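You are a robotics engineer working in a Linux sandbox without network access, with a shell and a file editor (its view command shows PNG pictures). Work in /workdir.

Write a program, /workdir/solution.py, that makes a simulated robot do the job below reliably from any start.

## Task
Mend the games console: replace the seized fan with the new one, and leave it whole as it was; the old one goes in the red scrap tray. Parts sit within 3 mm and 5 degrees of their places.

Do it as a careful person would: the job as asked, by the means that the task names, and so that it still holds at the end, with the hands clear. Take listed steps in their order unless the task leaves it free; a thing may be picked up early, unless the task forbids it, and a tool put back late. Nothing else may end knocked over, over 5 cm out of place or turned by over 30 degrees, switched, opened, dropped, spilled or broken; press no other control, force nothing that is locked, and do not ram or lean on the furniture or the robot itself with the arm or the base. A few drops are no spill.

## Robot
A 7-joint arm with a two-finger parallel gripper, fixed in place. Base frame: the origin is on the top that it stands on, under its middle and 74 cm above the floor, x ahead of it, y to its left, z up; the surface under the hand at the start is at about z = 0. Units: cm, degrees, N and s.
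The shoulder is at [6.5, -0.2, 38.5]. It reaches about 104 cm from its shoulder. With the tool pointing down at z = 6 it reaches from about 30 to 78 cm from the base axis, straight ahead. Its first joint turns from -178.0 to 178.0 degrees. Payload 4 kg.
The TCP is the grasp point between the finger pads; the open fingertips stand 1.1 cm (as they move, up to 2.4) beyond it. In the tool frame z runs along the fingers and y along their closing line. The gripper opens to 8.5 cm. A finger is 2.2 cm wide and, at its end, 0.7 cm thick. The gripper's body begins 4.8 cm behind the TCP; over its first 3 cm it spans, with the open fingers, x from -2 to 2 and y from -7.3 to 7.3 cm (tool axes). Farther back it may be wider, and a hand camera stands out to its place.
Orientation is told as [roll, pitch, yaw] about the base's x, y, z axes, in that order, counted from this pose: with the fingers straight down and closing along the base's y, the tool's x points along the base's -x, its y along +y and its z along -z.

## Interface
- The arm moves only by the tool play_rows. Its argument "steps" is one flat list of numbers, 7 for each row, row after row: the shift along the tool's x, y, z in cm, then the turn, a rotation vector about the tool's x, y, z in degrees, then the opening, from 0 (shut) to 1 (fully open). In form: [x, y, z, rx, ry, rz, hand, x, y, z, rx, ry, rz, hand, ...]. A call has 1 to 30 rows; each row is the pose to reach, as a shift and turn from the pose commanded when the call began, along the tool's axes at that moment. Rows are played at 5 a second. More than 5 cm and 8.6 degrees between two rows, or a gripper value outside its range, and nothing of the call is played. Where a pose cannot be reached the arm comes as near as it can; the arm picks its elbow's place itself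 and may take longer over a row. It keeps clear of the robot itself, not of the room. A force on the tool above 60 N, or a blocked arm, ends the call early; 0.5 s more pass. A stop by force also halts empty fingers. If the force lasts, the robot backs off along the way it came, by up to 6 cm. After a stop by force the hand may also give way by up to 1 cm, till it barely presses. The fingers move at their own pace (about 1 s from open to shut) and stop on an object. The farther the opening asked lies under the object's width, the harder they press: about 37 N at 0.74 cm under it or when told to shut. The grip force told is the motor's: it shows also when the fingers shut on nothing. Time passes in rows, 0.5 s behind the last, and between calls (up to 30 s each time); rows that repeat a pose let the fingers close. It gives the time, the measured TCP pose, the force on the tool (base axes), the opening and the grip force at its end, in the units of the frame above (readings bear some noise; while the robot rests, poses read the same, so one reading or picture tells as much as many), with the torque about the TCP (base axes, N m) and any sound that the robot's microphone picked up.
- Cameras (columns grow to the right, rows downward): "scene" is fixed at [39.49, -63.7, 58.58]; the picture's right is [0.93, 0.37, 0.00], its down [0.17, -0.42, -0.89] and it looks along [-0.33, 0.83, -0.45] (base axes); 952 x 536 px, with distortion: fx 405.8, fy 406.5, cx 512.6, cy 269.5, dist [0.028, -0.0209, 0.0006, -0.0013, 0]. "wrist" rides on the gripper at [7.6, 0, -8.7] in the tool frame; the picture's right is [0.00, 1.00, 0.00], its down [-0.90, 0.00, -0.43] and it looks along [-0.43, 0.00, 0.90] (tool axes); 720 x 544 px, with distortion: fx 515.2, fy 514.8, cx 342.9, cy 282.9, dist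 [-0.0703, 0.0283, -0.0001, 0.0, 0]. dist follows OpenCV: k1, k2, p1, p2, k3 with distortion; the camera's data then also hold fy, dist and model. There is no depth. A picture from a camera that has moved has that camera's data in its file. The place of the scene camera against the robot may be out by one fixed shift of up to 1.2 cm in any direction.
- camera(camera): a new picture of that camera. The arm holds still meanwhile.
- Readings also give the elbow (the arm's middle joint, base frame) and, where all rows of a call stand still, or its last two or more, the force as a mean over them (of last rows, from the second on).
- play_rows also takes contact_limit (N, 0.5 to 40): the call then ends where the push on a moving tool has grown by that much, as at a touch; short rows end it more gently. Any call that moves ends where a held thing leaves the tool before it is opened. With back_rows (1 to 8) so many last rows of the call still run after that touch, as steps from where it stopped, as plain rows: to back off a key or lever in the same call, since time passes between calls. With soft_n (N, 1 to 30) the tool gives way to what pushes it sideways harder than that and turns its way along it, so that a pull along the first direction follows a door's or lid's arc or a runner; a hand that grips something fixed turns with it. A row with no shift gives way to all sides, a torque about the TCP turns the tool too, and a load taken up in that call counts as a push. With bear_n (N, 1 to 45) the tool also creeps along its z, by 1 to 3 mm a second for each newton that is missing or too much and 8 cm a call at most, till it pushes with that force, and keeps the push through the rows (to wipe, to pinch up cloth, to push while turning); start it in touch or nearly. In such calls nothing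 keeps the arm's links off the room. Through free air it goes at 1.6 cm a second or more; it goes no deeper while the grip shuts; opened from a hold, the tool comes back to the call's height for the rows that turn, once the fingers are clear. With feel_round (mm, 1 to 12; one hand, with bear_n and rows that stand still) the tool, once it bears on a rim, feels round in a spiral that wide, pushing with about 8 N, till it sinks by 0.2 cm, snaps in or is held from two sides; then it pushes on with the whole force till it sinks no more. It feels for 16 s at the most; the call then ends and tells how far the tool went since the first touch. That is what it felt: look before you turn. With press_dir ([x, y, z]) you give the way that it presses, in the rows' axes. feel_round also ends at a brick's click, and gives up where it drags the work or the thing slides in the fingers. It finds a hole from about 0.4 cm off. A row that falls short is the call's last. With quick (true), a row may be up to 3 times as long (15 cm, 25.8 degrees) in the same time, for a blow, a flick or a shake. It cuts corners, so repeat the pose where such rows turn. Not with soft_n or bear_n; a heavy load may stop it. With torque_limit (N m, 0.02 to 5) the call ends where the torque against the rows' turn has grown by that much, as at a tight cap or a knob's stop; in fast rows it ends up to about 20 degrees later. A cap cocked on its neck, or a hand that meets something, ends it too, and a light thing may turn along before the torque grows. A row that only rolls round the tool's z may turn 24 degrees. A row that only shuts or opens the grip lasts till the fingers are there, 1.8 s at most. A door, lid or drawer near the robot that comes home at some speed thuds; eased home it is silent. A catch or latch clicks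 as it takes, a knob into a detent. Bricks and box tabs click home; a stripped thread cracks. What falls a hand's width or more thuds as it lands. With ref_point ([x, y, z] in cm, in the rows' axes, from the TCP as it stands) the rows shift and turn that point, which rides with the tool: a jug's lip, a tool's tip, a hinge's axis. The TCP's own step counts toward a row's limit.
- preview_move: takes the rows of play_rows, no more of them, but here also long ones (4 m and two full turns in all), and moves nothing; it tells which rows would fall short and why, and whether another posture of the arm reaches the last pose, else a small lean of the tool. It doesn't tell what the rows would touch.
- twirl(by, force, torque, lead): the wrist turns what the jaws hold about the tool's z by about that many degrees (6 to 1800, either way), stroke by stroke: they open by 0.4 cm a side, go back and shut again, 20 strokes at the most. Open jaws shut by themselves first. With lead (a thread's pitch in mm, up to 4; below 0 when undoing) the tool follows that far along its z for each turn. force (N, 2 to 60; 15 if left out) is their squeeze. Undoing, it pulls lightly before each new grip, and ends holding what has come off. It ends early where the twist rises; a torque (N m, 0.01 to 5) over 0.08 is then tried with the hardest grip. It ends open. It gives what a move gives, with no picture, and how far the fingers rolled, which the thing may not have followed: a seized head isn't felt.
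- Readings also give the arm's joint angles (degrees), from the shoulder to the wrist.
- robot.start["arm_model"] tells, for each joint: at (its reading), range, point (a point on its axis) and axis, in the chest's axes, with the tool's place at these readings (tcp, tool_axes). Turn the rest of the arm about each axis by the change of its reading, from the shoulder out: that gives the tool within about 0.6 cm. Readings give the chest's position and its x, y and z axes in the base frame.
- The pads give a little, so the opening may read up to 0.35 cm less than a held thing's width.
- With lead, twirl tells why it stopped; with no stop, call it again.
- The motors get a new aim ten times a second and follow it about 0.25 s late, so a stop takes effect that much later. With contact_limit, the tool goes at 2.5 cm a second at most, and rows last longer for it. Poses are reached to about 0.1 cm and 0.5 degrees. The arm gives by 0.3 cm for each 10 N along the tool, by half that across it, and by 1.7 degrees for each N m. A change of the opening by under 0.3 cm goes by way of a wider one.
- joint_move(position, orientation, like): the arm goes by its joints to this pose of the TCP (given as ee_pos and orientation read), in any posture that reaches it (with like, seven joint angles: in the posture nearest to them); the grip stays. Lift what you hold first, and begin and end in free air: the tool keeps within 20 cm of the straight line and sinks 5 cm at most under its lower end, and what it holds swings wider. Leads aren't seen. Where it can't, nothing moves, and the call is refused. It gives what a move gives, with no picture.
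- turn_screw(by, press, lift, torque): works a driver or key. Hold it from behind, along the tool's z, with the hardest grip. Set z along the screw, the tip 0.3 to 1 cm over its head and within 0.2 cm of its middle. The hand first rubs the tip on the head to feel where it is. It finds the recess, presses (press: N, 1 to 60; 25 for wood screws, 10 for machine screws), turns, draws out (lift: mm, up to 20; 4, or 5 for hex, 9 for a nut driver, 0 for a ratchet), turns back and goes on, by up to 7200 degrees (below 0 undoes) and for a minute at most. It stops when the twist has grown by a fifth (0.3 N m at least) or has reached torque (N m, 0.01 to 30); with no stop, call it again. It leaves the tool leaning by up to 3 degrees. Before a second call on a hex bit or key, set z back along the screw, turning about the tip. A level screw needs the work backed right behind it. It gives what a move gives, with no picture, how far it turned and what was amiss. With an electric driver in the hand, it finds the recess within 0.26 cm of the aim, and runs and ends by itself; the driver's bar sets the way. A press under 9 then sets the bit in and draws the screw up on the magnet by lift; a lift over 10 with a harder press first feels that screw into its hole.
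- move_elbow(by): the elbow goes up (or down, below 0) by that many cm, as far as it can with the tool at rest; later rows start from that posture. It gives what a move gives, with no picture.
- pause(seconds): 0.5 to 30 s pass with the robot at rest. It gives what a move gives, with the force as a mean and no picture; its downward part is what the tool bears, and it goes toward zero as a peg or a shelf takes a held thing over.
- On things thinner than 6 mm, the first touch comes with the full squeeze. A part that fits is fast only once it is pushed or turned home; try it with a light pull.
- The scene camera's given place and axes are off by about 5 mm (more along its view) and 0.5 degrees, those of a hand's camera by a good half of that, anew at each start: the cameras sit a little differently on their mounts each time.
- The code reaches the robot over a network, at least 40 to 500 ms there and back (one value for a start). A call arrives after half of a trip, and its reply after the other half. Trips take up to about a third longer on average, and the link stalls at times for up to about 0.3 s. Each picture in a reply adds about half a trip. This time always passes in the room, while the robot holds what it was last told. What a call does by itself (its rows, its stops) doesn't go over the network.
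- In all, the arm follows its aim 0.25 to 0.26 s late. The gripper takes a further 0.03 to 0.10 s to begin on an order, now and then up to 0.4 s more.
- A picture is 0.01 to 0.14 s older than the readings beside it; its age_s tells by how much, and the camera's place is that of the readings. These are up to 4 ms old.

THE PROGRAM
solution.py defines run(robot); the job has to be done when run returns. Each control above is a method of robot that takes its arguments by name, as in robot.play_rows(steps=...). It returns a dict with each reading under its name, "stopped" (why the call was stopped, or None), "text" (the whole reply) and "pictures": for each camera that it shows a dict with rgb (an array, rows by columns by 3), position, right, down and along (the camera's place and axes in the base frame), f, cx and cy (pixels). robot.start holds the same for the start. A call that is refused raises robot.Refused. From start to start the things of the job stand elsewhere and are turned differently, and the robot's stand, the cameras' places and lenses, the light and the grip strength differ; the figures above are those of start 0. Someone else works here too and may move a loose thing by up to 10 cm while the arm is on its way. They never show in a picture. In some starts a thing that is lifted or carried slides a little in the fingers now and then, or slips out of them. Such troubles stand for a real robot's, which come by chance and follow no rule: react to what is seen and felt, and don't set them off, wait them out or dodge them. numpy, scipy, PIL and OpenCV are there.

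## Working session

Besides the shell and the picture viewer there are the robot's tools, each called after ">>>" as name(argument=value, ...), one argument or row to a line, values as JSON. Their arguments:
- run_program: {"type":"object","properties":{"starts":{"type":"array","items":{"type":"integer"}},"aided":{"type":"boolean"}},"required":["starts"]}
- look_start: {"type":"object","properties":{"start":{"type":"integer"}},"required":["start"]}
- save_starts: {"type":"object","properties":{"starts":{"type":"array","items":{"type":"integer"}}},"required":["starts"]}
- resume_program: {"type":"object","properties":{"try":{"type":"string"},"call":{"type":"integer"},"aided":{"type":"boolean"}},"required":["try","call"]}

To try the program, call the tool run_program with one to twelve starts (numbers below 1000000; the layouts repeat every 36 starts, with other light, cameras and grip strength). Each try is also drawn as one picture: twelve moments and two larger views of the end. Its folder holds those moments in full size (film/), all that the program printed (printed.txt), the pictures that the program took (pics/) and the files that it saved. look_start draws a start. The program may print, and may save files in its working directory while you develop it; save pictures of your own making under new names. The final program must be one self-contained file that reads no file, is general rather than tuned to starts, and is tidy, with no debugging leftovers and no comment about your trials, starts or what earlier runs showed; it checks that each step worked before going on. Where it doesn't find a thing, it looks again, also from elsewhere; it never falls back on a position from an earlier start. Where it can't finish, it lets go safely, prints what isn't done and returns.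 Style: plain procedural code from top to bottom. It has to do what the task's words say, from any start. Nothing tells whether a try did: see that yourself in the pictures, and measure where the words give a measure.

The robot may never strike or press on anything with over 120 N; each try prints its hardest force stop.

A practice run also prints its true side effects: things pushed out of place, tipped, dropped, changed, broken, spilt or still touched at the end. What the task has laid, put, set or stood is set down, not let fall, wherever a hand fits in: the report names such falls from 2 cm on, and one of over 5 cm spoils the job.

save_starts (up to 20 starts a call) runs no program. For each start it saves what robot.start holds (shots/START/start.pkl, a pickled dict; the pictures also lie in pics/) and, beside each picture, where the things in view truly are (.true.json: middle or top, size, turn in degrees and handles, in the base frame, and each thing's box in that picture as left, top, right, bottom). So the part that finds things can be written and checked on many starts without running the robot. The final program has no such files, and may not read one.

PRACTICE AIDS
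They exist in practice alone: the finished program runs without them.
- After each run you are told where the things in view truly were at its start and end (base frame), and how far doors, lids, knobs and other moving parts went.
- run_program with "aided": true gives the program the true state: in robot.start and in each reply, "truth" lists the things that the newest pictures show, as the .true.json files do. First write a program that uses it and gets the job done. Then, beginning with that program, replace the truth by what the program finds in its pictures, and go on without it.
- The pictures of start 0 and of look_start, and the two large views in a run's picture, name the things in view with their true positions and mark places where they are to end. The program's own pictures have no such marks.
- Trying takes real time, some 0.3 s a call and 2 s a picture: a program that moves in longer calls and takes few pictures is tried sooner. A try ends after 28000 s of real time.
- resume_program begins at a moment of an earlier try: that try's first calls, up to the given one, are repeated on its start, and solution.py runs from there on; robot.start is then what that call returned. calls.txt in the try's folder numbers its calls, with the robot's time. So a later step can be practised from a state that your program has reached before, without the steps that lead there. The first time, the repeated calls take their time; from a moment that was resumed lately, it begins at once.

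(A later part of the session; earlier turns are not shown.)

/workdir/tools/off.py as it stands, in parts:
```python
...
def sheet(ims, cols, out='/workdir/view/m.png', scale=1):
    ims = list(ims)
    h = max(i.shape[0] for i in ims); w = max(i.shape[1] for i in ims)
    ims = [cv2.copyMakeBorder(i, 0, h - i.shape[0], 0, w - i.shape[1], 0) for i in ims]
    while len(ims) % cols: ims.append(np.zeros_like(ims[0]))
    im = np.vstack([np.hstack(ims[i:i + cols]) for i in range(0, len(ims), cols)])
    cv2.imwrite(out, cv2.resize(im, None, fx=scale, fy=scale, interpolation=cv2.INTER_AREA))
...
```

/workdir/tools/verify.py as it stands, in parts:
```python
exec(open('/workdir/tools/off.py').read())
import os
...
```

>>> run_program(
  starts=[3024,3027,3029,3031,3034,3037,3041,3043,3047,3048,3049,3055],
)

```text
start 3024: the program ran to its end; ended at 211 s after 145 calls; force stops 0; side effects: none; picture: runs/045_start3024/film.png
truly, at the start (base frame, cm): new fan middle [32.0, 64.9, 2.0], turned 14.0 degrees; console lid middle [22.3, 58.0, 6.3], turned -90.0 degrees; red scrap tray top [31.3, 39.0, 0.4], turned -90.0 degrees; memory card middle [35.3, 11.5, 3.3], turned -90.0 degrees; ball top middle [28.2, 11.5, 3.0], turned -90.0 degrees; leaflet middle [54.2, -9.0, 13.3], turned -90.0 degrees; red scrap tray middle [31.3, 39.0, 1.3], turned -90.0 degrees; dust washer middle [22.6, 11.5, 1.9], turned -90.0 degrees
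truly, at the end (base frame, cm): console lid middle [22.3, 58.0, 6.3], turned -90.0 degrees; seized fan middle [31.3, 39.4, 2.4], turned -91.0 degrees; red scrap tray top [31.3, 39.0, 0.4], turned -90.0 degrees; fan holder middle [18.3, 40.5, 0.9], turned -90.0 degrees; red scrap tray middle [31.3, 39.0, 1.3], turned -90.0 degrees; leaflet middle [46.9, 70.8, 13.3], turned -83.0 degrees
The console is mended and closed; the seized fan is in the tray.

start 3027: the program ran to its end; ended at 291 s after 170 calls; force stops 0; side effects: none; picture: runs/045_start3027/film.png
truly, at the start (base frame, cm): new fan middle [31.0, 31.2, 2.0], turned -50.0 degrees; console lid middle [22.3, 58.0, 6.3], turned -90.0 degrees; red scrap tray top [28.5, 40.6, 0.4], turned 95.0 degrees; memory card middle [35.3, 11.5, 3.3], turned -90.0 degrees; ball top middle [28.2, 11.5, 3.0], turned -90.0 degrees; dust washer middle [22.6, 11.5, 1.9], turned -90.0 degrees; peg holder middle [22.6, 11.5, 1.2], turned -90.0 degrees; red scrap tray middle [28.5, 40.6, 1.3], turned 95.0 degrees; shaft sleeve middle [17.0, 11.5, 2.1], turned -90.0 degrees; fan holder middle [18.3, 40.5, 0.9], turned -90.0 degrees; leaflet middle [54.2, -9.0, 13.3], turned -90.0 degrees; arcade stick case middle [23.3, -9.0, 4.5], turned -90.0 degrees
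truly, at the end (base frame, cm): console lid middle [22.3, 58.0, 6.3], turned -90.0 degrees; seized fan middle [28.7, 40.9, 2.4], turned -85.0 degrees; red scrap tray top [28.5, 40.6, 0.4], turned 95.0 degrees; red scrap tray middle [28.5, 40.6, 1.3], turned 95.0 degrees; fan holder middle [18.3, 40.5, 0.9], turned -90.0 degrees; leaflet middle [49.2, 65.1, 13.3], turned -87.0 degrees
Trying again: the lid slipped out of the fingers
The console is mended and closed; the seized fan is in the tray.

start 3029: the program ran to its end; ended at 264 s after 175 calls; force stops 0; side effects: none; picture: runs/045_start3029/film.png
truly, at the start (base frame, cm): new fan middle [21.8, 36.0, 2.0], turned 70.0 degrees; console lid middle [22.3, 63.0, 6.3], turned -90.0 degrees; red scrap tray top [31.3, 44.0, 0.4], turned -90.0 degrees; fan holder middle [18.3, 45.5, 0.9], turned -90.0 degrees; red scrap tray middle [31.3, 44.0, 1.3], turned -90.0 degrees; leaflet middle [47.2, 75.9, 13.3], turned -94.0 degrees; ball top middle [28.2, 16.5, 3.0], turned -90.0 degrees; peg holder middle [22.6, 16.5, 1.2], turned -90.0 degrees; memory card middle [35.3, 16.5, 3.3], turned -90.0 degrees
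truly, at the end (base frame, cm): console lid middle [22.3, 63.0, 6.3], turned -90.0 degrees; seized fan middle [31.3, 44.3, 2.4], turned -90.0 degrees; red scrap tray top [31.3, 44.0, 0.4], turned -90.0 degrees; fan holder middle [18.3, 45.5, 0.9], turned -90.0 degrees; red scrap tray middle [31.3, 44.0, 1.3], turned -90.0 degrees; leaflet middle [47.2, 75.9, 13.3], turned -94.0 degrees
Trying again: the shield slipped out of the fingers
The console is mended and closed; the seized fan is in the tray.

start 3031: the program ran to its end; ended at 271 s after 154 calls; force stops 0; side effects: none; picture: runs/045_start3031/film.png
truly, at the start (base frame, cm): new fan middle [24.4, 53.7, 2.4], turned 123.0 degrees; console lid middle [27.3, 68.0, 6.3], turned -90.0 degrees; red scrap tray top [36.3, 49.0, 0.4], turned -90.0 degrees
truly, at the end (base frame, cm): console lid middle [27.3, 68.0, 6.3], turned -90.0 degrees; seized fan middle [36.4, 49.1, 2.4], turned -90.0 degrees; fan holder middle [18.2, 52.0, 0.9], turned -122.0 degrees; red scrap tray middle [36.3, 49.0, 1.3], turned -90.0 degrees; leaflet middle [54.2, 74.7, 13.3], turned -93.0 degrees
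The console is mended and closed; the seized fan is in the tray.

start 3034: the program ran to its end; ended at 205 s after 134 calls; force stops 0; side effects: none; picture: runs/045_start3034/film.png
truly, at the start (base frame, cm): new fan middle [10.6, 59.5, 2.0], turned 155.0 degrees; console lid middle [22.3, 63.0, 6.3], turned -90.0 degrees; red scrap tray top [31.3, 44.0, 0.4], turned -90.0 degrees; fan holder middle [18.3, 45.5, 0.9], turned -90.0 degrees; red scrap tray middle [31.3, 44.0, 1.3], turned -90.0 degrees; shaft sleeve middle [17.0, 16.5, 2.1], turned -90.0 degrees; dust washer middle [22.6, 16.5, 1.9], turned -90.0 degrees; ball top middle [28.2, 16.5, 3.0], turned -90.0 degrees; peg holder middle [22.6, 16.5, 1.2], turned -90.0 degrees; memory card middle [35.3, 16.5, 3.3], turned -90.0 degrees
truly, at the end (base frame, cm): console lid middle [22.3, 63.0, 6.3], turned -90.0 degrees; seized fan middle [31.3, 44.2, 2.4], turned -91.0 degrees; red scrap tray top [31.3, 44.0, 0.4], turned -90.0 degrees; leaflet middle [42.5, 76.4, 13.3], turned -89.0 degrees; fan holder middle [18.3, 45.5, 0.9], turned -90.0 degrees; red scrap tray middle [31.3, 44.0, 1.3], turned -90.0 degrees
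The console is mended and closed; the seized fan is in the tray.

start 3037: the program ran to its end; ended at 224 s after 131 calls; force stops 0; side effects: none; picture: runs/045_start3037/film.png
truly, at the start (base frame, cm): new fan middle [51.0, -13.1, 2.0], turned 95.0 degrees; console lid middle [73.0, -27.3, 6.3], turned 180.0 degrees; red scrap tray top [54.0, -36.3, 0.4], turned 180.0 degrees; fan holder middle [55.5, -23.3, 0.9], turned 180.0 degrees
truly, at the end (base frame, cm): console lid middle [73.0, -27.3, 6.3], turned 180.0 degrees; seized fan middle [54.3, -36.3, 2.4], turned 180.0 degrees; fan holder middle [55.5, -23.3, 0.9], turned 180.0 degrees; leaflet middle [76.2, -52.8, 13.3], turned -178.0 degrees; red scrap tray middle [54.0, -36.3, 1.3], turned -180.0 degrees
The console is mended and closed; the seized fan is in the tray.

start 3041: the program ran to its end; ended at 255 s after 163 calls; force stops 0; side effects: none; picture: runs/045_start3041/film.png
truly, at the start (base frame, cm): new fan middle [49.7, 10.1, 2.0], turned 28.0 degrees; console lid middle [70.9, 32.3, 6.3], turned -135.0 degrees; red scrap tray top [63.9, 12.5, 0.4], turned -135.0 degrees; fan holder middle [55.7, 22.8, 0.9], turned -135.0 degrees; red scrap tray middle [63.9, 12.5, 1.3], turned -135.0 degrees; dust washer middle [38.3, -0.8, 1.9], turned -135.0 degrees; ball top middle [42.2, -4.7, 3.0], turned -135.0 degrees; peg holder middle [38.3, -0.8, 1.2], turned -135.0 degrees; memory card middle [47.2, -9.8, 3.3], turned -135.0 degrees
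truly, at the end (base frame, cm): console lid middle [70.9, 32.3, 6.3], turned -135.0 degrees; seized fan middle [64.2, 12.7, 2.4], turned -135.0 degrees; red scrap tray top [63.9, 12.5, 0.4], turned -135.0 degrees; fan holder middle [55.7, 22.8, 0.9], turned -135.0 degrees; red scrap tray middle [63.9, 12.5, 1.3], turned -135.0 degrees; leaflet middle [99.3, 22.3, 13.3], turned -145.0 degrees
The console is mended and closed; the seized fan is in the tray.

start 3043: the program ran to its end; ended at 241 s after 158 calls; force stops 0; side effects: none; picture: runs/045_start3043/film.png
truly, at the start (base frame, cm): new fan middle [46.2, 15.4, 2.0], turned 119.0 degrees; console lid middle [70.9, 32.3, 6.3], turned -135.0 degrees; red scrap tray top [63.9, 12.5, 0.4], turned -135.0 degrees; fan holder middle [55.7, 22.8, 0.9], turned -135.0 degrees; red scrap tray middle [63.9, 12.5, 1.3], turned -135.0 degrees; shaft sleeve middle [34.3, 3.2, 2.1], turned -135.0 degrees; dust washer middle [38.3, -0.8, 1.9], turned -135.0 degrees; ball top middle [42.2, -4.7, 3.0], turned -135.0 degrees; peg holder middle [38.3, -0.8, 1.2], turned -135.0 degrees; memory card middle [47.2, -9.8, 3.3], turned -135.0 degrees; leaflet middle [85.9, 5.7, 13.3], turned -144.0 degrees
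truly, at the end (base frame, cm): console lid middle [70.9, 32.3, 6.3], turned -135.0 degrees; seized fan middle [64.1, 12.6, 2.4], turned -135.0 degrees; red scrap tray top [63.9, 12.5, 0.4], turned -135.0 degrees; fan holder middle [55.7, 22.8, 0.9], turned -135.0 degrees; red scrap tray middle [63.9, 12.5, 1.3], turned -135.0 degrees; leaflet middle [85.9, 5.7, 13.3], turned -144.0 degrees
Trying again: the lid slipped out of the fingers
The console is mended and closed; the seized fan is in the tray.

start 3047: the program ran to its end; ended at 221 s after 144 calls; force stops 0; side effects: none; picture: runs/045_start3047/film.png
truly, at the start (base frame, cm): new fan middle [17.9, 37.1, 2.0], turned 35.0 degrees; console lid middle [27.3, 58.0, 6.3], turned -90.0 degrees; red scrap tray top [36.3, 39.0, 0.4], turned -90.0 degrees; red scrap tray middle [36.3, 39.0, 1.3], turned -90.0 degrees; memory card middle [40.3, 11.5, 3.3], turned -90.0 degrees; ball top middle [33.2, 11.5, 3.0], turned -90.0 degrees; fan holder middle [23.3, 40.5, 0.9], turned -90.0 degrees; dust washer middle [27.6, 11.5, 1.9], turned -90.0 degrees; peg holder middle [27.6, 11.5, 1.2], turned -90.0 degrees; shaft sleeve middle [22.0, 11.5, 2.1], turned -90.0 degrees; leaflet middle [48.6, 70.7, 13.3], turned -91.0 degrees
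truly, at the end (base frame, cm): console lid middle [27.3, 58.0, 6.3], turned -90.0 degrees; seized fan middle [36.4, 39.2, 2.4], turned -91.0 degrees; red scrap tray top [36.3, 39.0, 0.4], turned -90.0 degrees; fan holder middle [23.3, 40.5, 0.9], turned -90.0 degrees; leaflet middle [48.6, 70.7, 13.3], turned -91.0 degrees; red scrap tray middle [36.3, 39.0, 1.3], turned -90.0 degrees
The console is mended and closed; the seized fan is in the tray.

start 3048: the program ran to its end; ended at 256 s after 156 calls; force stops 0; side effects: none; picture: runs/045_start3048/film.png
truly, at the start (base frame, cm): new fan middle [14.3, 54.2, 2.0], turned -119.0 degrees; console lid middle [27.3, 53.0, 6.3], turned -90.0 degrees; red scrap tray top [36.3, 34.0, 0.4], turned -90.0 degrees; fan holder middle [23.3, 35.5, 0.9], turned -90.0 degrees; red scrap tray middle [36.3, 34.0, 1.3], turned -90.0 degrees; leaflet middle [55.5, 50.0, 13.3], turned -90.0 degrees
truly, at the end (base frame, cm): console lid middle [27.3, 53.0, 6.3], turned -90.0 degrees; seized fan middle [36.4, 34.2, 2.4], turned -91.0 degrees; red scrap tray top [36.3, 34.0, 0.4], turned -90.0 degrees; fan holder middle [23.3, 35.5, 0.9], turned -90.0 degrees; red scrap tray middle [36.3, 34.0, 1.3], turned -90.0 degrees; leaflet middle [55.5, 50.0, 13.3], turned -90.0 degrees
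The console is mended and closed; the seized fan is in the tray.

start 3049: the program ran to its end; ended at 272 s after 171 calls; force stops 0; side effects: none; picture: runs/045_start3049/film.png
truly, at the start (base frame, cm): new fan middle [14.4, 46.4, 2.0], turned -51.0 degrees; console lid middle [27.3, 58.0, 6.3], turned -90.0 degrees; red scrap tray top [36.3, 39.0, 0.4], turned -90.0 degrees; red scrap tray middle [36.3, 39.0, 1.3], turned -90.0 degrees; fan holder middle [23.3, 40.5, 0.9], turned -90.0 degrees; leaflet middle [50.5, 70.0, 13.3], turned -98.0 degrees; memory card middle [40.3, 11.5, 3.3], turned -90.0 degrees; ball top middle [33.2, 11.5, 3.0], turned -90.0 degrees; dust washer middle [27.6, 11.5, 1.9], turned -90.0 degrees; peg holder middle [27.6, 11.5, 1.2], turned -90.0 degrees
truly, at the end (base frame, cm): console lid middle [27.3, 58.0, 6.3], turned -90.0 degrees; seized fan middle [36.4, 39.2, 2.4], turned -90.0 degrees; red scrap tray top [36.3, 39.0, 0.4], turned -90.0 degrees; fan holder middle [23.3, 40.5, 0.9], turned -90.0 degrees; leaflet middle [50.5, 70.0, 13.3], turned -98.0 degrees; red scrap tray middle [36.3, 39.0, 1.3], turned -90.0 degrees
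Trying again: the lid is not where it was
The console is mended and closed; the seized fan is in the tray.

start 3055: the program ran to its end; ended at 324 s after 196 calls; force stops 0; side effects: none; picture: runs/045_start3055/film.png
truly, at the start (base frame, cm): new fan middle [28.7, 45.5, 0.6], turned 170.0 degrees; console lid middle [27.3, 68.0, 6.3], turned -90.0 degrees; red scrap tray top [36.3, 49.0, 0.4], turned -90.0 degrees; ball top middle [33.2, 21.5, 3.0], turned -90.0 degrees; dust washer middle [27.6, 21.5, 1.9], turned -90.0 degrees; memory card middle [40.3, 21.5, 3.3], turned -90.0 degrees; shaft sleeve middle [22.0, 21.5, 2.1], turned -90.0 degrees; peg holder middle [27.6, 21.5, 1.2], turned -90.0 degrees; red scrap tray middle [36.3, 49.0, 1.3], turned -90.0 degrees; fan holder middle [23.3, 50.5, 0.9], turned -90.0 degrees; arcade stick case middle [28.3, 1.0, 4.5], turned -90.0 degrees; leaflet middle [55.6, 65.6, 13.3], turned -82.0 degrees
truly, at the end (base frame, cm): console lid middle [27.3, 68.0, 6.3], turned -90.0 degrees; seized fan middle [36.3, 49.1, 2.4], turned -91.0 degrees; red scrap tray top [36.3, 49.0, 0.4], turned -90.0 degrees; fan holder middle [23.8, 50.1, 0.9], turned -90.0 degrees; red scrap tray middle [36.3, 49.0, 1.3], turned -90.0 degrees; leaflet middle [55.6, 65.6, 13.3], turned -82.0 degrees
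Trying again: the lid is not where it was
The console is mended and closed; the seized fan is in the tray.
```

```bash
cd /workdir && timeout 500 python tools/verify.py '045*' | cut -c1-50 | paste - - -
```

```text
3024 shield picture 33 of 40 share 0.95 [ 0.02  0.	3027 shield picture 43 of 50 share 0.96 [-0.02 -0.	3029 shield picture 44 of 51 share 0.96 [-0.04 -0.
3031 shield picture 36 of 43 share 0.95 [-0.04  0.	3034 shield picture 31 of 38 share 0.96 [-0.05 -0.	3037 shield picture 31 of 38 share 0.95 [-0.08  0.
3041 shield picture 39 of 46 share 0.96 [-0.06  0.	3043 shield picture 39 of 46 share 0.95 [-0.02  0.	3047 shield picture 33 of 40 share 0.94 [-0.06  0.
3048 shield picture 36 of 43 share 0.96 [-0.1   0.	3049 shield picture 43 of 50 share 0.95 [-0.02 -0.	3055 shield picture 48 of 55 share 0.95 [-0.03  0.
```

View /workdir/view/m.png

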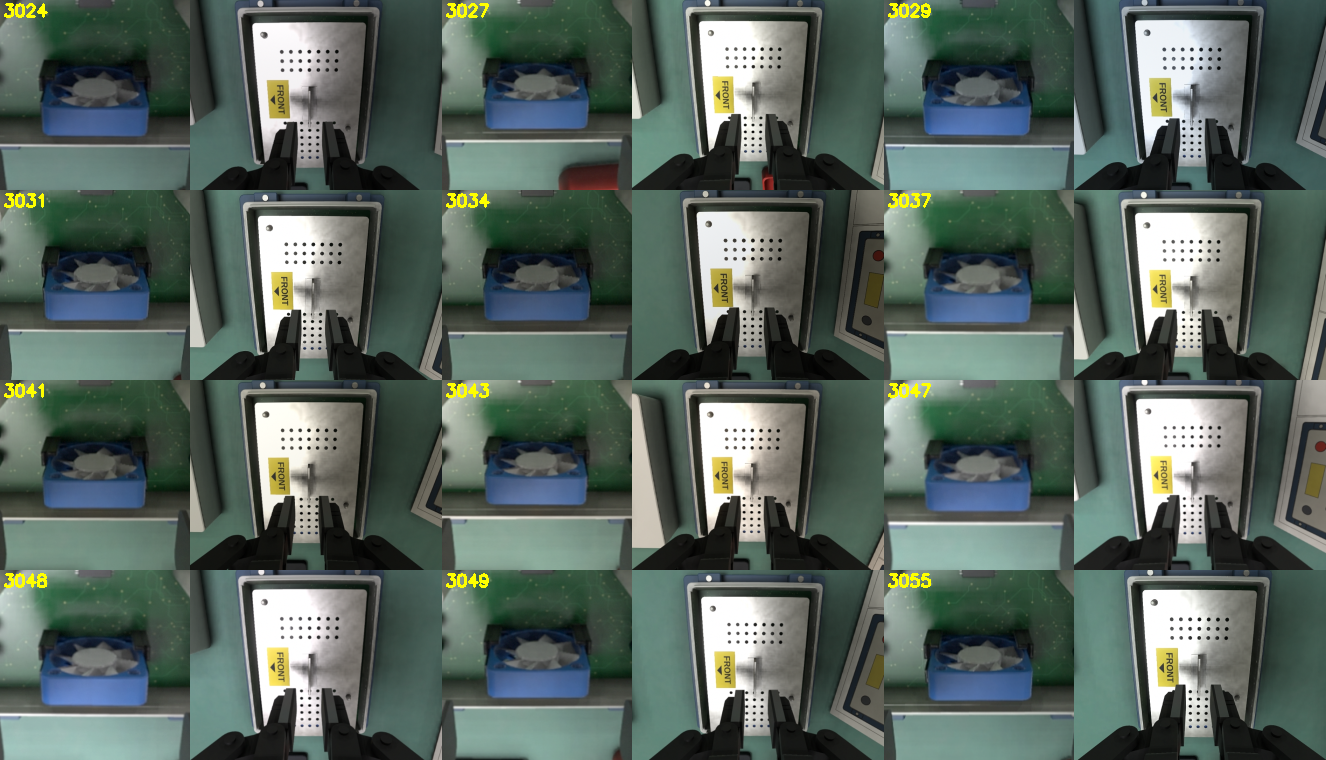

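>>> run_program(
  starts=[3028,3030,3032,3033,3035,3036,3039,3040,3042,3045,3046,3051],
)

```text
start 3028: the program ran to its end; ended at 251 s after 132 calls; force stops 0; side effects: none; picture: runs/046_start3028/film.png
truly, at the start (base frame, cm): new fan middle [9.4, 47.5, 2.0], turned -137.0 degrees; console lid middle [22.3, 58.0, 6.3], turned -90.0 degrees; red scrap tray top [31.3, 39.0, 0.4], turned -90.0 degrees; fan holder middle [18.3, 40.5, 0.9], turned -90.0 degrees
truly, at the end (base frame, cm): console lid middle [22.3, 58.0, 6.3], turned -90.0 degrees; seized fan middle [31.4, 39.1, 2.4], turned -90.0 degrees; red scrap tray top [31.3, 39.0, 0.4], turned -90.0 degrees; fan holder middle [18.3, 40.5, 0.9], turned -90.0 degrees; red scrap tray middle [31.3, 39.0, 1.3], turned -90.0 degrees; leaflet middle [50.3, 55.3, 13.3], turned -89.0 degrees
The console is mended and closed; the seized fan is in the tray.

start 3030: the program ran to its end; ended at 288 s after 181 calls; force stops 0; side effects: none; picture: runs/046_start3030/film.png
truly, at the start (base frame, cm): new fan middle [15.4, 52.8, 2.0], turned 176.0 degrees; console lid middle [27.3, 63.0, 6.3], turned -90.0 degrees; red scrap tray top [36.3, 44.0, 0.4], turned -90.0 degrees; fan holder middle [23.3, 45.5, 0.9], turned -90.0 degrees
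truly, at the end (base frame, cm): console lid middle [27.3, 63.0, 6.3], turned -90.0 degrees; seized fan middle [36.1, 43.9, 1.0], turned 11.0 degrees; red scrap tray top [36.3, 44.0, 0.4], turned -90.0 degrees; fan holder middle [23.3, 45.5, 0.9], turned -90.0 degrees; leaflet middle [52.7, 57.1, 13.3], turned -91.0 degrees; red scrap tray middle [36.3, 44.0, 1.3], turned -90.0 degrees
Trying again: the seized fan slipped out of the fingers
Trying again: the seized fan slipped out of the fingers
The console is mended and closed; the seized fan is in the tray.

start 3032: the program ran to its end; ended at 194 s after 130 calls; force stops 0; side effects: none; picture: runs/046_start3032/film.png
truly, at the start (base frame, cm): new fan middle [30.9, 39.7, 2.0], turned 151.0 degrees; console lid middle [27.3, 68.0, 6.3], turned -90.0 degrees; red scrap tray top [36.3, 49.0, 0.4], turned -90.0 degrees; fan holder middle [23.3, 50.5, 0.9], turned -90.0 degrees
truly, at the end (base frame, cm): console lid middle [27.3, 68.0, 6.3], turned -90.0 degrees; seized fan middle [36.2, 49.4, 2.4], turned -90.0 degrees; red scrap tray top [36.3, 49.0, 0.4], turned -90.0 degrees; leaflet middle [49.4, 77.8, 13.3], turned -95.0 degrees; fan holder middle [23.3, 50.5, 0.9], turned -90.0 degrees; red scrap tray middle [36.3, 49.0, 1.3], turned -90.0 degrees
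The console is mended and closed; the seized fan is in the tray.

start 3033: the program ran to its end; ended at 202 s after 139 calls; force stops 0; side effects: none; picture: runs/046_start3033/film.png
truly, at the start (base frame, cm): new fan middle [14.1, 32.4, 2.0], turned -28.0 degrees; console lid middle [22.3, 63.0, 6.3], turned -90.0 degrees; red scrap tray top [31.3, 44.0, 0.4], turned -90.0 degrees; leaflet middle [49.5, 53.6, 13.3], turned -96.0 degrees; memory card middle [35.3, 16.5, 3.3], turned -90.0 degrees; red scrap tray middle [31.3, 44.0, 1.3], turned -90.0 degrees; ball top middle [28.2, 16.5, 3.0], turned -90.0 degrees; dust washer middle [22.6, 16.5, 1.9], turned -90.0 degrees; peg holder middle [22.6, 16.5, 1.2], turned -90.0 degrees; fan holder middle [18.3, 45.5, 0.9], turned -90.0 degrees; shaft sleeve middle [17.0, 16.5, 2.1], turned -90.0 degrees; leaflet middle [54.2, -4.0, 13.3], turned -90.0 degrees
truly, at the end (base frame, cm): console lid middle [22.3, 63.0, 6.3], turned -90.0 degrees; seized fan middle [31.3, 44.5, 2.4], turned -91.0 degrees; red scrap tray top [31.3, 44.0, 0.4], turned -90.0 degrees; fan holder middle [18.3, 45.5, 0.9], turned -90.0 degrees; red scrap tray middle [31.3, 44.0, 1.3], turned -90.0 degrees; leaflet middle [49.5, 53.6, 13.3], turned -96.0 degrees
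The console is mended and closed; the seized fan is in the tray.

start 3035: the program ran to its end; ended at 288 s after 173 calls; force stops 0; side effects: none; picture: runs/046_start3035/film.png
truly, at the start (base frame, cm): new fan middle [13.1, 42.8, 0.6], turned -43.0 degrees; console lid middle [22.3, 68.0, 6.3], turned -90.0 degrees; red scrap tray top [31.3, 49.0, 0.4], turned -90.0 degrees; fan holder middle [19.0, 45.8, 0.9], turned -62.0 degrees
truly, at the end (base frame, cm): console lid middle [22.3, 68.0, 6.3], turned -90.0 degrees; seized fan middle [31.3, 49.3, 2.4], turned -91.0 degrees; red scrap tray top [31.3, 49.0, 0.4], turned -90.0 degrees; leaflet middle [48.1, 60.3, 13.3], turned -88.0 degrees; red scrap tray middle [31.3, 49.0, 1.3], turned -90.0 degrees; fan holder middle [19.0, 45.8, 0.9], turned -62.0 degrees
Trying again: the hand did not get to its place
The console is mended and closed; the seized fan is in the tray.

start 3036: the program ran to its end; ended at 237 s after 153 calls; force stops 0; side effects: none; picture: runs/046_start3036/film.png
truly, at the start (base frame, cm): new fan middle [21.7, 54.4, 2.4], turned 169.0 degrees; console lid middle [27.3, 68.0, 6.3], turned -90.0 degrees; red scrap tray top [36.3, 49.0, 0.4], turned -90.0 degrees; fan holder middle [18.2, 49.5, 0.9], turned -96.0 degrees; red scrap tray middle [36.3, 49.0, 1.3], turned -90.0 degrees; ball top middle [33.2, 21.5, 3.0], turned -90.0 degrees; shaft sleeve middle [22.0, 21.5, 2.1], turned -90.0 degrees; dust washer middle [27.6, 21.5, 1.9], turned -90.0 degrees; peg holder middle [27.6, 21.5, 1.2], turned -90.0 degrees; memory card middle [40.3, 21.5, 3.3], turned -90.0 degrees
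truly, at the end (base frame, cm): console lid middle [27.3, 68.0, 6.3], turned -90.0 degrees; seized fan middle [36.4, 49.1, 2.4], turned -91.0 degrees; red scrap tray top [36.3, 49.0, 0.4], turned -90.0 degrees; red scrap tray middle [36.3, 49.0, 1.3], turned -90.0 degrees; fan holder middle [18.2, 49.5, 0.9], turned -96.0 degrees; leaflet middle [56.8, 69.6, 13.3], turned -85.0 degrees
The console is mended and closed; the seized fan is in the tray.

start 3039: the program ran to its end; ended at 280 s after 162 calls; force stops 0; side effects: none; picture: runs/046_start3039/film.png
truly, at the start (base frame, cm): new fan middle [17.3, 41.5, 0.6], turned -140.0 degrees; console lid middle [27.3, 63.0, 6.3], turned -90.0 degrees; red scrap tray top [36.3, 44.0, 0.4], turned -90.0 degrees; fan holder middle [23.7, 40.2, 0.9], turned -113.0 degrees; red scrap tray middle [36.3, 44.0, 1.3], turned -90.0 degrees; shaft sleeve middle [22.0, 16.5, 2.1], turned -90.0 degrees; dust washer middle [27.6, 16.5, 1.9], turned -90.0 degrees; ball top middle [33.2, 16.5, 3.0], turned -90.0 degrees; peg holder middle [27.6, 16.5, 1.2], turned -90.0 degrees; memory card middle [40.3, 16.5, 3.3], turned -90.0 degrees
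truly, at the end (base frame, cm): console lid middle [27.3, 63.0, 6.3], turned -90.0 degrees; seized fan middle [36.3, 44.1, 2.4], turned -91.0 degrees; red scrap tray top [36.3, 44.0, 0.4], turned -90.0 degrees; red scrap tray middle [36.3, 44.0, 1.3], turned -90.0 degrees; fan holder middle [23.7, 40.2, 0.9], turned -113.0 degrees; leaflet middle [57.6, 67.2, 13.3], turned -85.0 degrees
The console is mended and closed; the seized fan is in the tray.

start 3040: the program ran to its end; ended at 266 s after 140 calls; force stops 0; side effects: none; picture: runs/046_start3040/film.png
truly, at the start (base frame, cm): new fan middle [19.5, 42.2, 2.4], turned -87.0 degrees; console lid middle [27.3, 63.0, 6.3], turned -90.0 degrees; red scrap tray top [36.3, 44.0, 0.4], turned -90.0 degrees; memory card middle [40.3, 16.5, 3.3], turned -90.0 degrees; ball top middle [33.2, 16.5, 3.0], turned -90.0 degrees; red scrap tray middle [36.3, 44.0, 1.3], turned -90.0 degrees; dust washer middle [27.6, 16.5, 1.9], turned -90.0 degrees; peg holder middle [27.6, 16.5, 1.2], turned -90.0 degrees; fan holder middle [24.8, 40.5, 0.9], turned -88.0 degrees; shaft sleeve middle [22.0, 16.5, 2.1], turned -90.0 degrees
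truly, at the end (base frame, cm): console lid middle [27.3, 63.0, 6.3], turned -90.0 degrees; seized fan middle [36.4, 44.2, 2.4], turned -90.0 degrees; red scrap tray top [36.3, 44.0, 0.4], turned -90.0 degrees; red scrap tray middle [36.3, 44.0, 1.3], turned -90.0 degrees; fan holder middle [24.9, 40.5, 0.9], turned -87.0 degrees; leaflet middle [58.3, 68.0, 13.3], turned -94.0 degrees
The console is mended and closed; the seized fan is in the tray.

start 3042: the program ran to its end; ended at 199 s after 135 calls; force stops 0; side effects: none; picture: runs/046_start3042/film.png
truly, at the start (base frame, cm): new fan middle [48.7, 20.6, 2.4], turned -180.0 degrees; console lid middle [63.9, 25.2, 6.3], turned -135.0 degrees; red scrap tray top [56.8, 5.4, 0.4], turned -135.0 degrees; fan holder middle [48.6, 15.9, 0.9], turned -100.0 degrees; red scrap tray middle [56.8, 5.4, 1.3], turned -135.0 degrees
truly, at the end (base frame, cm): console lid middle [63.9, 25.2, 6.3], turned -135.0 degrees; seized fan middle [56.9, 5.5, 2.4], turned -136.0 degrees; red scrap tray top [56.8, 5.4, 0.4], turned -135.0 degrees; fan holder middle [48.6, 15.9, 0.9], turned -100.0 degrees; red scrap tray middle [56.8, 5.4, 1.3], turned -135.0 degrees; leaflet middle [82.1, -0.7, 13.3], turned -136.0 degrees
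The console is mended and closed; the seized fan is in the tray.

start 3045: the program ran to its end; ended at 291 s after 194 calls; force stops 0; side effects: none; picture: runs/046_start3045/film.png
truly, at the start (base frame, cm): new fan middle [47.2, 15.7, 2.0], turned -5.0 degrees; console lid middle [70.9, 32.3, 6.3], turned -135.0 degrees; red scrap tray top [63.9, 12.5, 0.4], turned -135.0 degrees; fan holder middle [55.7, 22.8, 0.9], turned -135.0 degrees; red scrap tray middle [63.9, 12.5, 1.3], turned -135.0 degrees; dust washer middle [38.3, -0.8, 1.9], turned -135.0 degrees; ball top middle [42.2, -4.7, 3.0], turned -135.0 degrees; peg holder middle [38.3, -0.8, 1.2], turned -135.0 degrees; memory card middle [47.2, -9.8, 3.3], turned -135.0 degrees
truly, at the end (base frame, cm): console lid middle [70.9, 32.3, 6.3], turned -135.0 degrees; seized fan middle [63.9, 12.7, 2.4], turned -135.0 degrees; fan holder middle [55.7, 22.8, 0.9], turned -135.0 degrees; red scrap tray middle [63.9, 12.5, 1.3], turned -135.0 degrees; leaflet middle [90.8, 7.8, 13.3], turned -135.0 degrees
Trying again: the shield is not where it was
Trying again: the shield slipped out of the fingers
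The console is mended and closed; the seized fan is in the tray.

start 3046: the program ran to its end; ended at 288 s after 175 calls; force stops 0; side effects: none; picture: runs/046_start3046/film.png
truly, at the start (base frame, cm): new fan middle [19.6, 34.4, 2.0], turned 7.0 degrees; console lid middle [22.3, 63.0, 6.3], turned -90.0 degrees; red scrap tray top [31.3, 44.0, 0.4], turned -90.0 degrees; fan holder middle [18.3, 45.5, 0.9], turned -90.0 degrees; red scrap tray middle [31.3, 44.0, 1.3], turned -90.0 degrees; ball top middle [28.2, 16.5, 3.0], turned -90.0 degrees; dust washer middle [22.6, 16.5, 1.9], turned -90.0 degrees; shaft sleeve middle [17.0, 16.5, 2.1], turned -90.0 degrees; peg holder middle [22.6, 16.5, 1.2], turned -90.0 degrees; memory card middle [35.3, 16.5, 3.3], turned -90.0 degrees; leaflet middle [49.9, 51.5, 13.3], turned -83.0 degrees
truly, at the end (base frame, cm): console lid middle [22.3, 63.0, 6.3], turned -90.0 degrees; seized fan middle [31.5, 44.4, 2.4], turned -91.0 degrees; red scrap tray top [31.3, 44.0, 0.4], turned -90.0 degrees; fan holder middle [18.3, 45.5, 0.9], turned -90.0 degrees; red scrap tray middle [31.3, 44.0, 1.3], turned -90.0 degrees; leaflet middle [49.9, 51.5, 13.3], turned -83.0 degrees
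Trying again: the lid is not where it was
Trying again: the lid was not found
The console is mended and closed; the seized fan is in the tray.

start 3051: the program ran to its end; ended at 224 s after 149 calls; force stops 0; side effects: none; picture: runs/046_start3051/film.png
truly, at the start (base frame, cm): new fan middle [9.5, 52.3, 2.0], turned -59.0 degrees; console lid middle [22.3, 68.0, 6.3], turned -90.0 degrees; red scrap tray top [31.3, 49.0, 0.4], turned -90.0 degrees; ball top middle [28.2, 21.5, 3.0], turned -90.0 degrees; memory card middle [35.3, 21.5, 3.3], turned -90.0 degrees; dust washer middle [22.6, 21.5, 1.9], turned -90.0 degrees; shaft sleeve middle [17.0, 21.5, 2.1], turned -90.0 degrees; peg holder middle [22.6, 21.5, 1.2], turned -90.0 degrees; red scrap tray middle [31.3, 49.0, 1.3], turned -90.0 degrees; fan holder middle [18.3, 50.5, 0.9], turned -90.0 degrees; leaflet middle [50.4, 60.2, 13.3], turned -85.0 degrees; arcade stick case middle [23.3, 1.0, 4.5], turned -90.0 degrees
truly, at the end (base frame, cm): console lid middle [22.3, 68.0, 6.3], turned -90.0 degrees; seized fan middle [31.4, 49.2, 2.4], turned -90.0 degrees; red scrap tray top [31.3, 49.0, 0.4], turned -90.0 degrees; fan holder middle [18.3, 50.5, 0.9], turned -90.0 degrees; red scrap tray middle [31.3, 49.0, 1.3], turned -90.0 degrees; leaflet middle [50.4, 60.2, 13.3], turned -85.0 degrees
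Trying again: the shield is not where it was
The console is mended and closed; the seized fan is in the tray.
```

```bash
cd /workdir && timeout 500 python tools/verify.py '046*' | cut -c1-40 | paste - - -; cmp solution.py dev/final_c.py
```

```text
3028 shield picture 31 of 38 share 0.96 	3030 shield picture 45 of 52 share 0.96 	3032 shield picture 31 of 38 share 0.96 
3033 shield picture 33 of 40 share 0.95 	3035 shield picture 40 of 47 share 0.96 	3036 shield picture 36 of 43 share 0.95 
3039 shield picture 36 of 43 share 0.96 	3040 shield picture 33 of 40 share 0.96 	3042 shield picture 31 of 38 share 0.95 
3045 shield picture 51 of 58 share 0.96 	3046 shield picture 51 of 58 share 0.95 	3051 shield picture 38 of 45 share 0.95 
```

View /workdir/view/m.png

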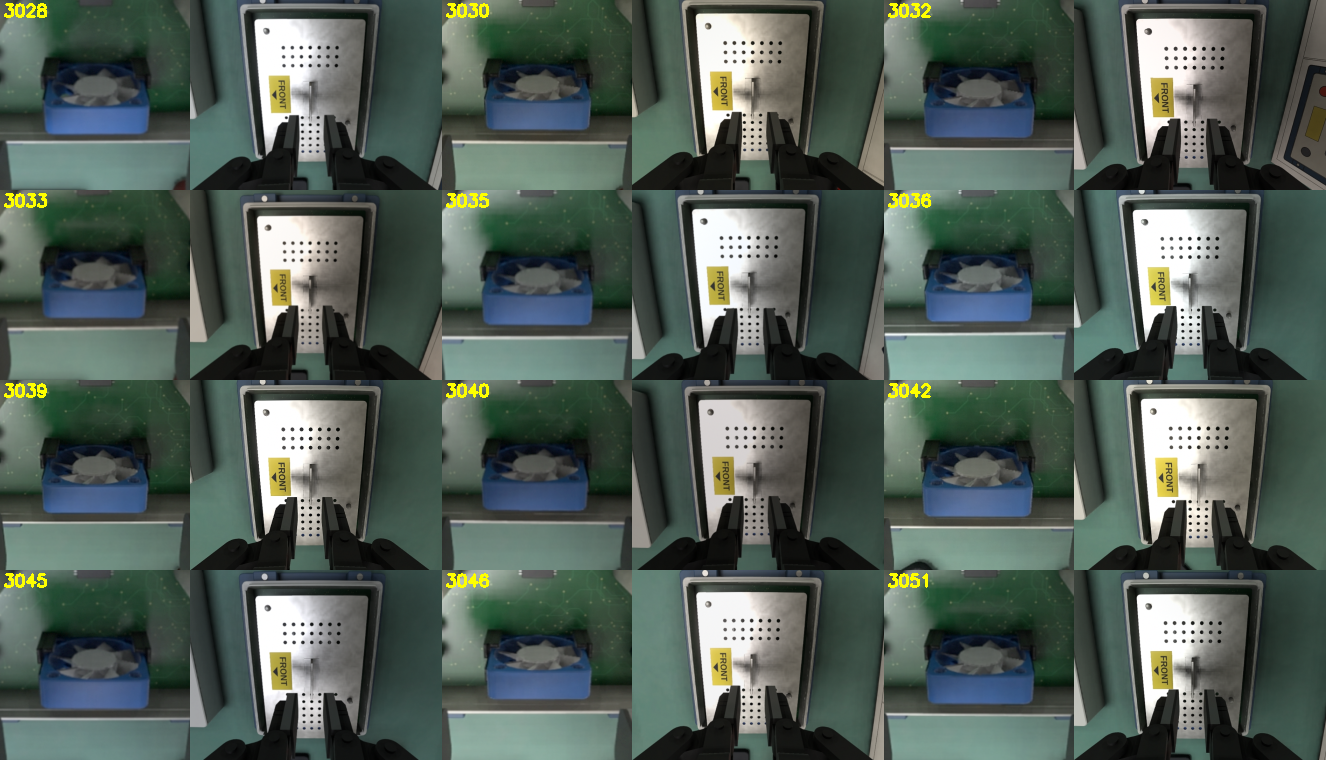

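```bash
cd /workdir && cat > /tmp/k.py <<'E'
exec(open('/workdir/tools/off.py').read())
J=sorted(glob.glob('/workdir/runs/046_start3046/pics/*_wrist.png'))
ims=[]
for k in range(15,len(J)-7):
    im=cv2.resize(cv2.imread(J[k]),(160,121),interpolation=cv2.INTER_AREA); cv2.putText(im,J[k].split('/')[-1][:3],(3,14),0,.5,(0,255,255),1); ims.append(im)
sheet(ims[:40],8)
E
timeout 100 python /tmp/k.py; grep -n -B4 -A2 joint runs/046_start3035/calls.txt | tr '\n' ' '
```

```text
52-52 96.0 s move_elbow 53-53 98.9 s play_rows 54-54 100.4 s play_rows 55-55 104.5 s play_rows 56:56 120.7 s joint_move 57-57 123.8 s play_rows 58-58 124.0 s camera 
```

View /workdir/view/m.png

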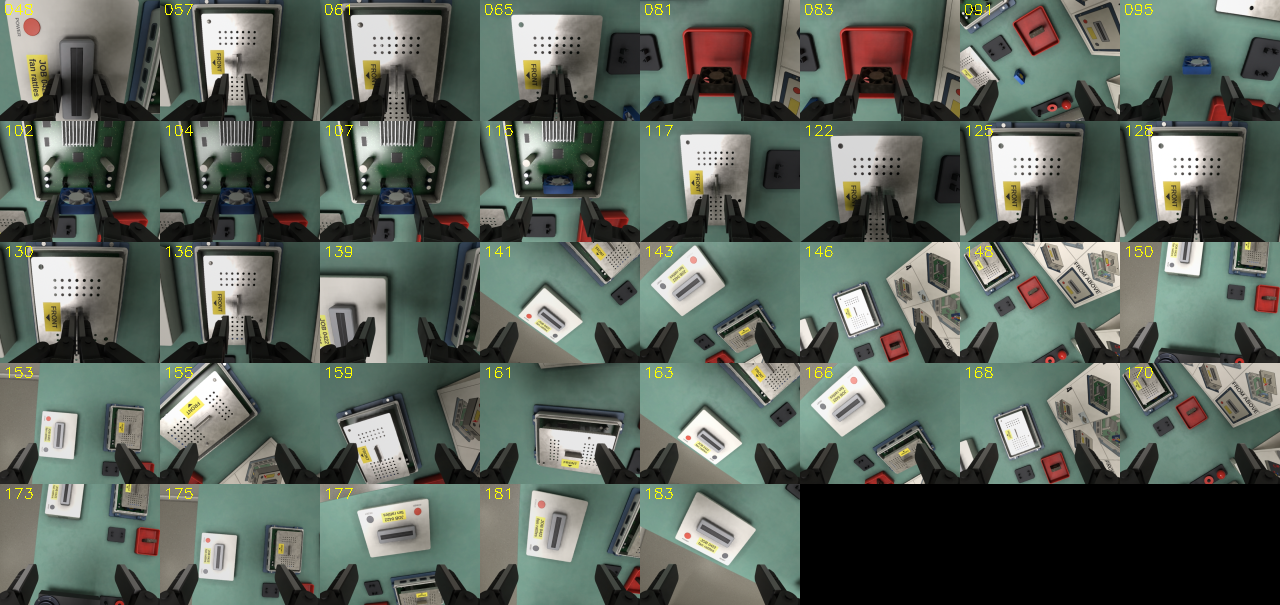

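```bash
cd /workdir && cmp solution.py dev/final_c.py && echo same && wc -l solution.py && ls runs | tail -5 && cat tools/off.py && grep -n "^def " solution.py
```

```text
same
1158 solution.py
046_start3040
046_start3042
046_start3045
046_start3046
046_start3051
import sys, pickle, json, glob, numpy as np, cv2, time
np.set_printoptions(precision=2, suppress=True, linewidth=170)
for f in sorted(glob.glob('/workdir/src/[a-y]_*.py')): exec(compile(open(f).read(), f, 'exec'))
now.mount = np.eye(4); now.white = np.array([200., 200, 200], np.float32); now.held = None
def pk(f, w=8.5):
    d = pickle.load(open(f, 'rb')); return view_of(d['pic'] if 'pic' in d else d['pictures']['wrist'], d.get('width', w))
def draw(view, pose, outlines, search=2, scale=1, im=None):
    if im is None: im = cv2.resize(view.lens['rgb'][:, :, ::-1], None, fx=scale, fy=scale, interpolation=cv2.INTER_CUBIC).copy()
    e = edges(view, pose, outlines, search); px = project(view, placed(pose, e.points))
    for p, g, f in zip(px, e.gaps, e.found):
        cv2.circle(im, tuple(((p + .5) * scale - .5).round().astype(int)), 1, (0, 255, 0) if f and abs(g) < 1.2 else (0, 0, 255), -1)
    return im
def sheet(ims, cols, out='/workdir/view/m.png', scale=1):
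    ims = list(ims)
    h = max(i.shape[0] for i in ims); w = max(i.shape[1] for i in ims)
    ims = [cv2.copyMakeBorder(i, 0, h - i.shape[0], 0, w - i.shape[1], 0) for i in ims]
    while len(ims) % cols: ims.append(np.zeros_like(ims[0]))
    im = np.vstack([np.hstack(ims[i:i + cols]) for i in range(0, len(ims), cols)])
    cv2.imwrite(out, cv2.resize(im, None, fx=scale, fy=scale, interpolation=cv2.INTER_AREA))
def six(T): return np.r_[T[:3, 3], Rotation.from_matrix(T[:3, :3]).as_euler('xyz', degrees=True)]
def runviews(run):
    run = glob.glob(f'/workdir/runs/{run}')[0]; out = []
    pngs = sorted(f for f in glob.glob(run + '/pics/*_wrist.png') if not f.split('/')[-1].startswith('000'))
    for f, png in zip(sorted(glob.glob(run + '/v*.pkl')), pngs):
        d = pickle.load(open(f, 'rb')); d['pic']['rgb'] = cv2.imread(png)[:, :, ::-1].copy()
        now.mount = np.eye(4); v = view_of(d['pic'], d['width']); v.d = d; out.append(v)
    if out: now.mount, now.white, now.console = d['mount'], d['white'], d['console']
    return out
def truth(v, name):
    t = [t for t in v.d['truth'] or [] if t['name'] == name and 'centre' in t]
    return t[0] if t else None
25:def shift(x=0.0, y=0.0, z=0.0):
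31:def turn(x=0.0, y=0.0, z=0.0):
37:def nudge(change):
41:def difference(start, end):
47:def near(first, second, distance, angle):
52:def placed(pose, points):
56:def heading(pose):
60:def lean(pose):
65:def corners(xs, ys, zs):
69:def filled(boxes, pitch=0.6):
74:def rectangle(x, y, z, length, width):
78:def open_box(x, y, wall, floor, rim):
85:def disc(x, y, z, radius, sides=16):
149:def finger_boxes(width):
156:def hand_points(width):
162:def hand():
168:def polar(pose):
176:def from_polar(bearing, radius, height, sideways, outward, spin):
181:def arm_for(pose):
192:def reachable(pose):
197:def holds(width):
201:def play(path, **options):
229:def line(start, end, step):
235:def move(goal, step=2.0, **options):
239:def set_fingers(opening):
246:def view_of(picture, width):
258:def look():
262:def project(view, points, mount=None):
272:def rays(view, pixels):
280:def at_height(view, pixels, height):
285:def sample(image, pixels):
291:def tints(view):
297:def coloured(view, colour):
307:def blobs(mask, least):
313:def box_around(points):
321:def edges(view, pose, outlines, search):
353:def fit(outlines, pose, views, play, searches=WIDE_SEARCH, axes=None, mount_play=None):
390:def overlap(first, second):
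397:def find_by_label(outlines, views):
433:def cells(points):
437:def round_patch(radius):
441:def map_bench(views, middle=(0, 0, 0), radius=np.inf):
455:def footprint(points):
460:def terrain(without=None, margin=0.0, unknown=1.9):
485:def load_points():
492:def headroom(pose, points, heights):
497:def regain_posture():
511:def travel(goal):
538:def viewpoint(target, distance, spin, outward=0.0, raised=5.0):
544:def look_at(target, distance, spins, raised=5.0):
560:def find_console():
574:def learn_colours(views):
587:def survey():
599:def calibrate():
610:def find_tray(views):
621:def fan_spots(fan, views):
633:def sticker_evidence(pose, views):
644:def fit_fan(fan, spot, views):
673:def search(part):
684:def examine(part, views):
697:def examine_fan(fan, spot):
706:def confirm(part):
718:def back_off():
722:def let_go():
728:def take(part, grip, width, gap=1.6, by_eye=True):
753:def check_hold():
767:def hand_for(goal, above=0.0):
772:def height_over(goal):
776:def set_down(goal):
792:def free_spots(length, width, room, towards):
804:def parking_place(part):
825:def effort(pose):
832:def room_for(pose, points, heights):
836:def best_grip(fan):
859:def square_up(x, y, skew):
872:def choose_grip(fan):
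891:def ready_to_seat(grip):
895:def take_fan(fan, pose, grip, width, gap, by_eye):
902:def rests(spot, yaws, heights, sides=STANDING + LYING):
911:def staging_place(fan):
923:def put_aside(part):
932:def press(force, rows, **options):
936:def seat(goal, entry):
949:def insert(entry):
963:def check_home(part):
975:def prepare(case, lid, shield, old_fan, new_fan, tray):
990:def stand_ready(fan):
1004:def fetch(cover):
1012:def park(part):
1017:def locate_tray(tray):
1028:def in_tray(point, tray):
1033:def scrap(fan, tray):
1056:def fit_new_fan(fan):
1067:def recheck(cover, beneath, refit):
1080:def fit_shield(shield, fan=None):
1089:def fit_lid(lid, shield):
1105:def persist(step, *parts):
1116:def withdraw():
1129:def new_part(name, boxes, outlines=None, grips=None, width=None, colour=None):
1134:def run(robot):
```

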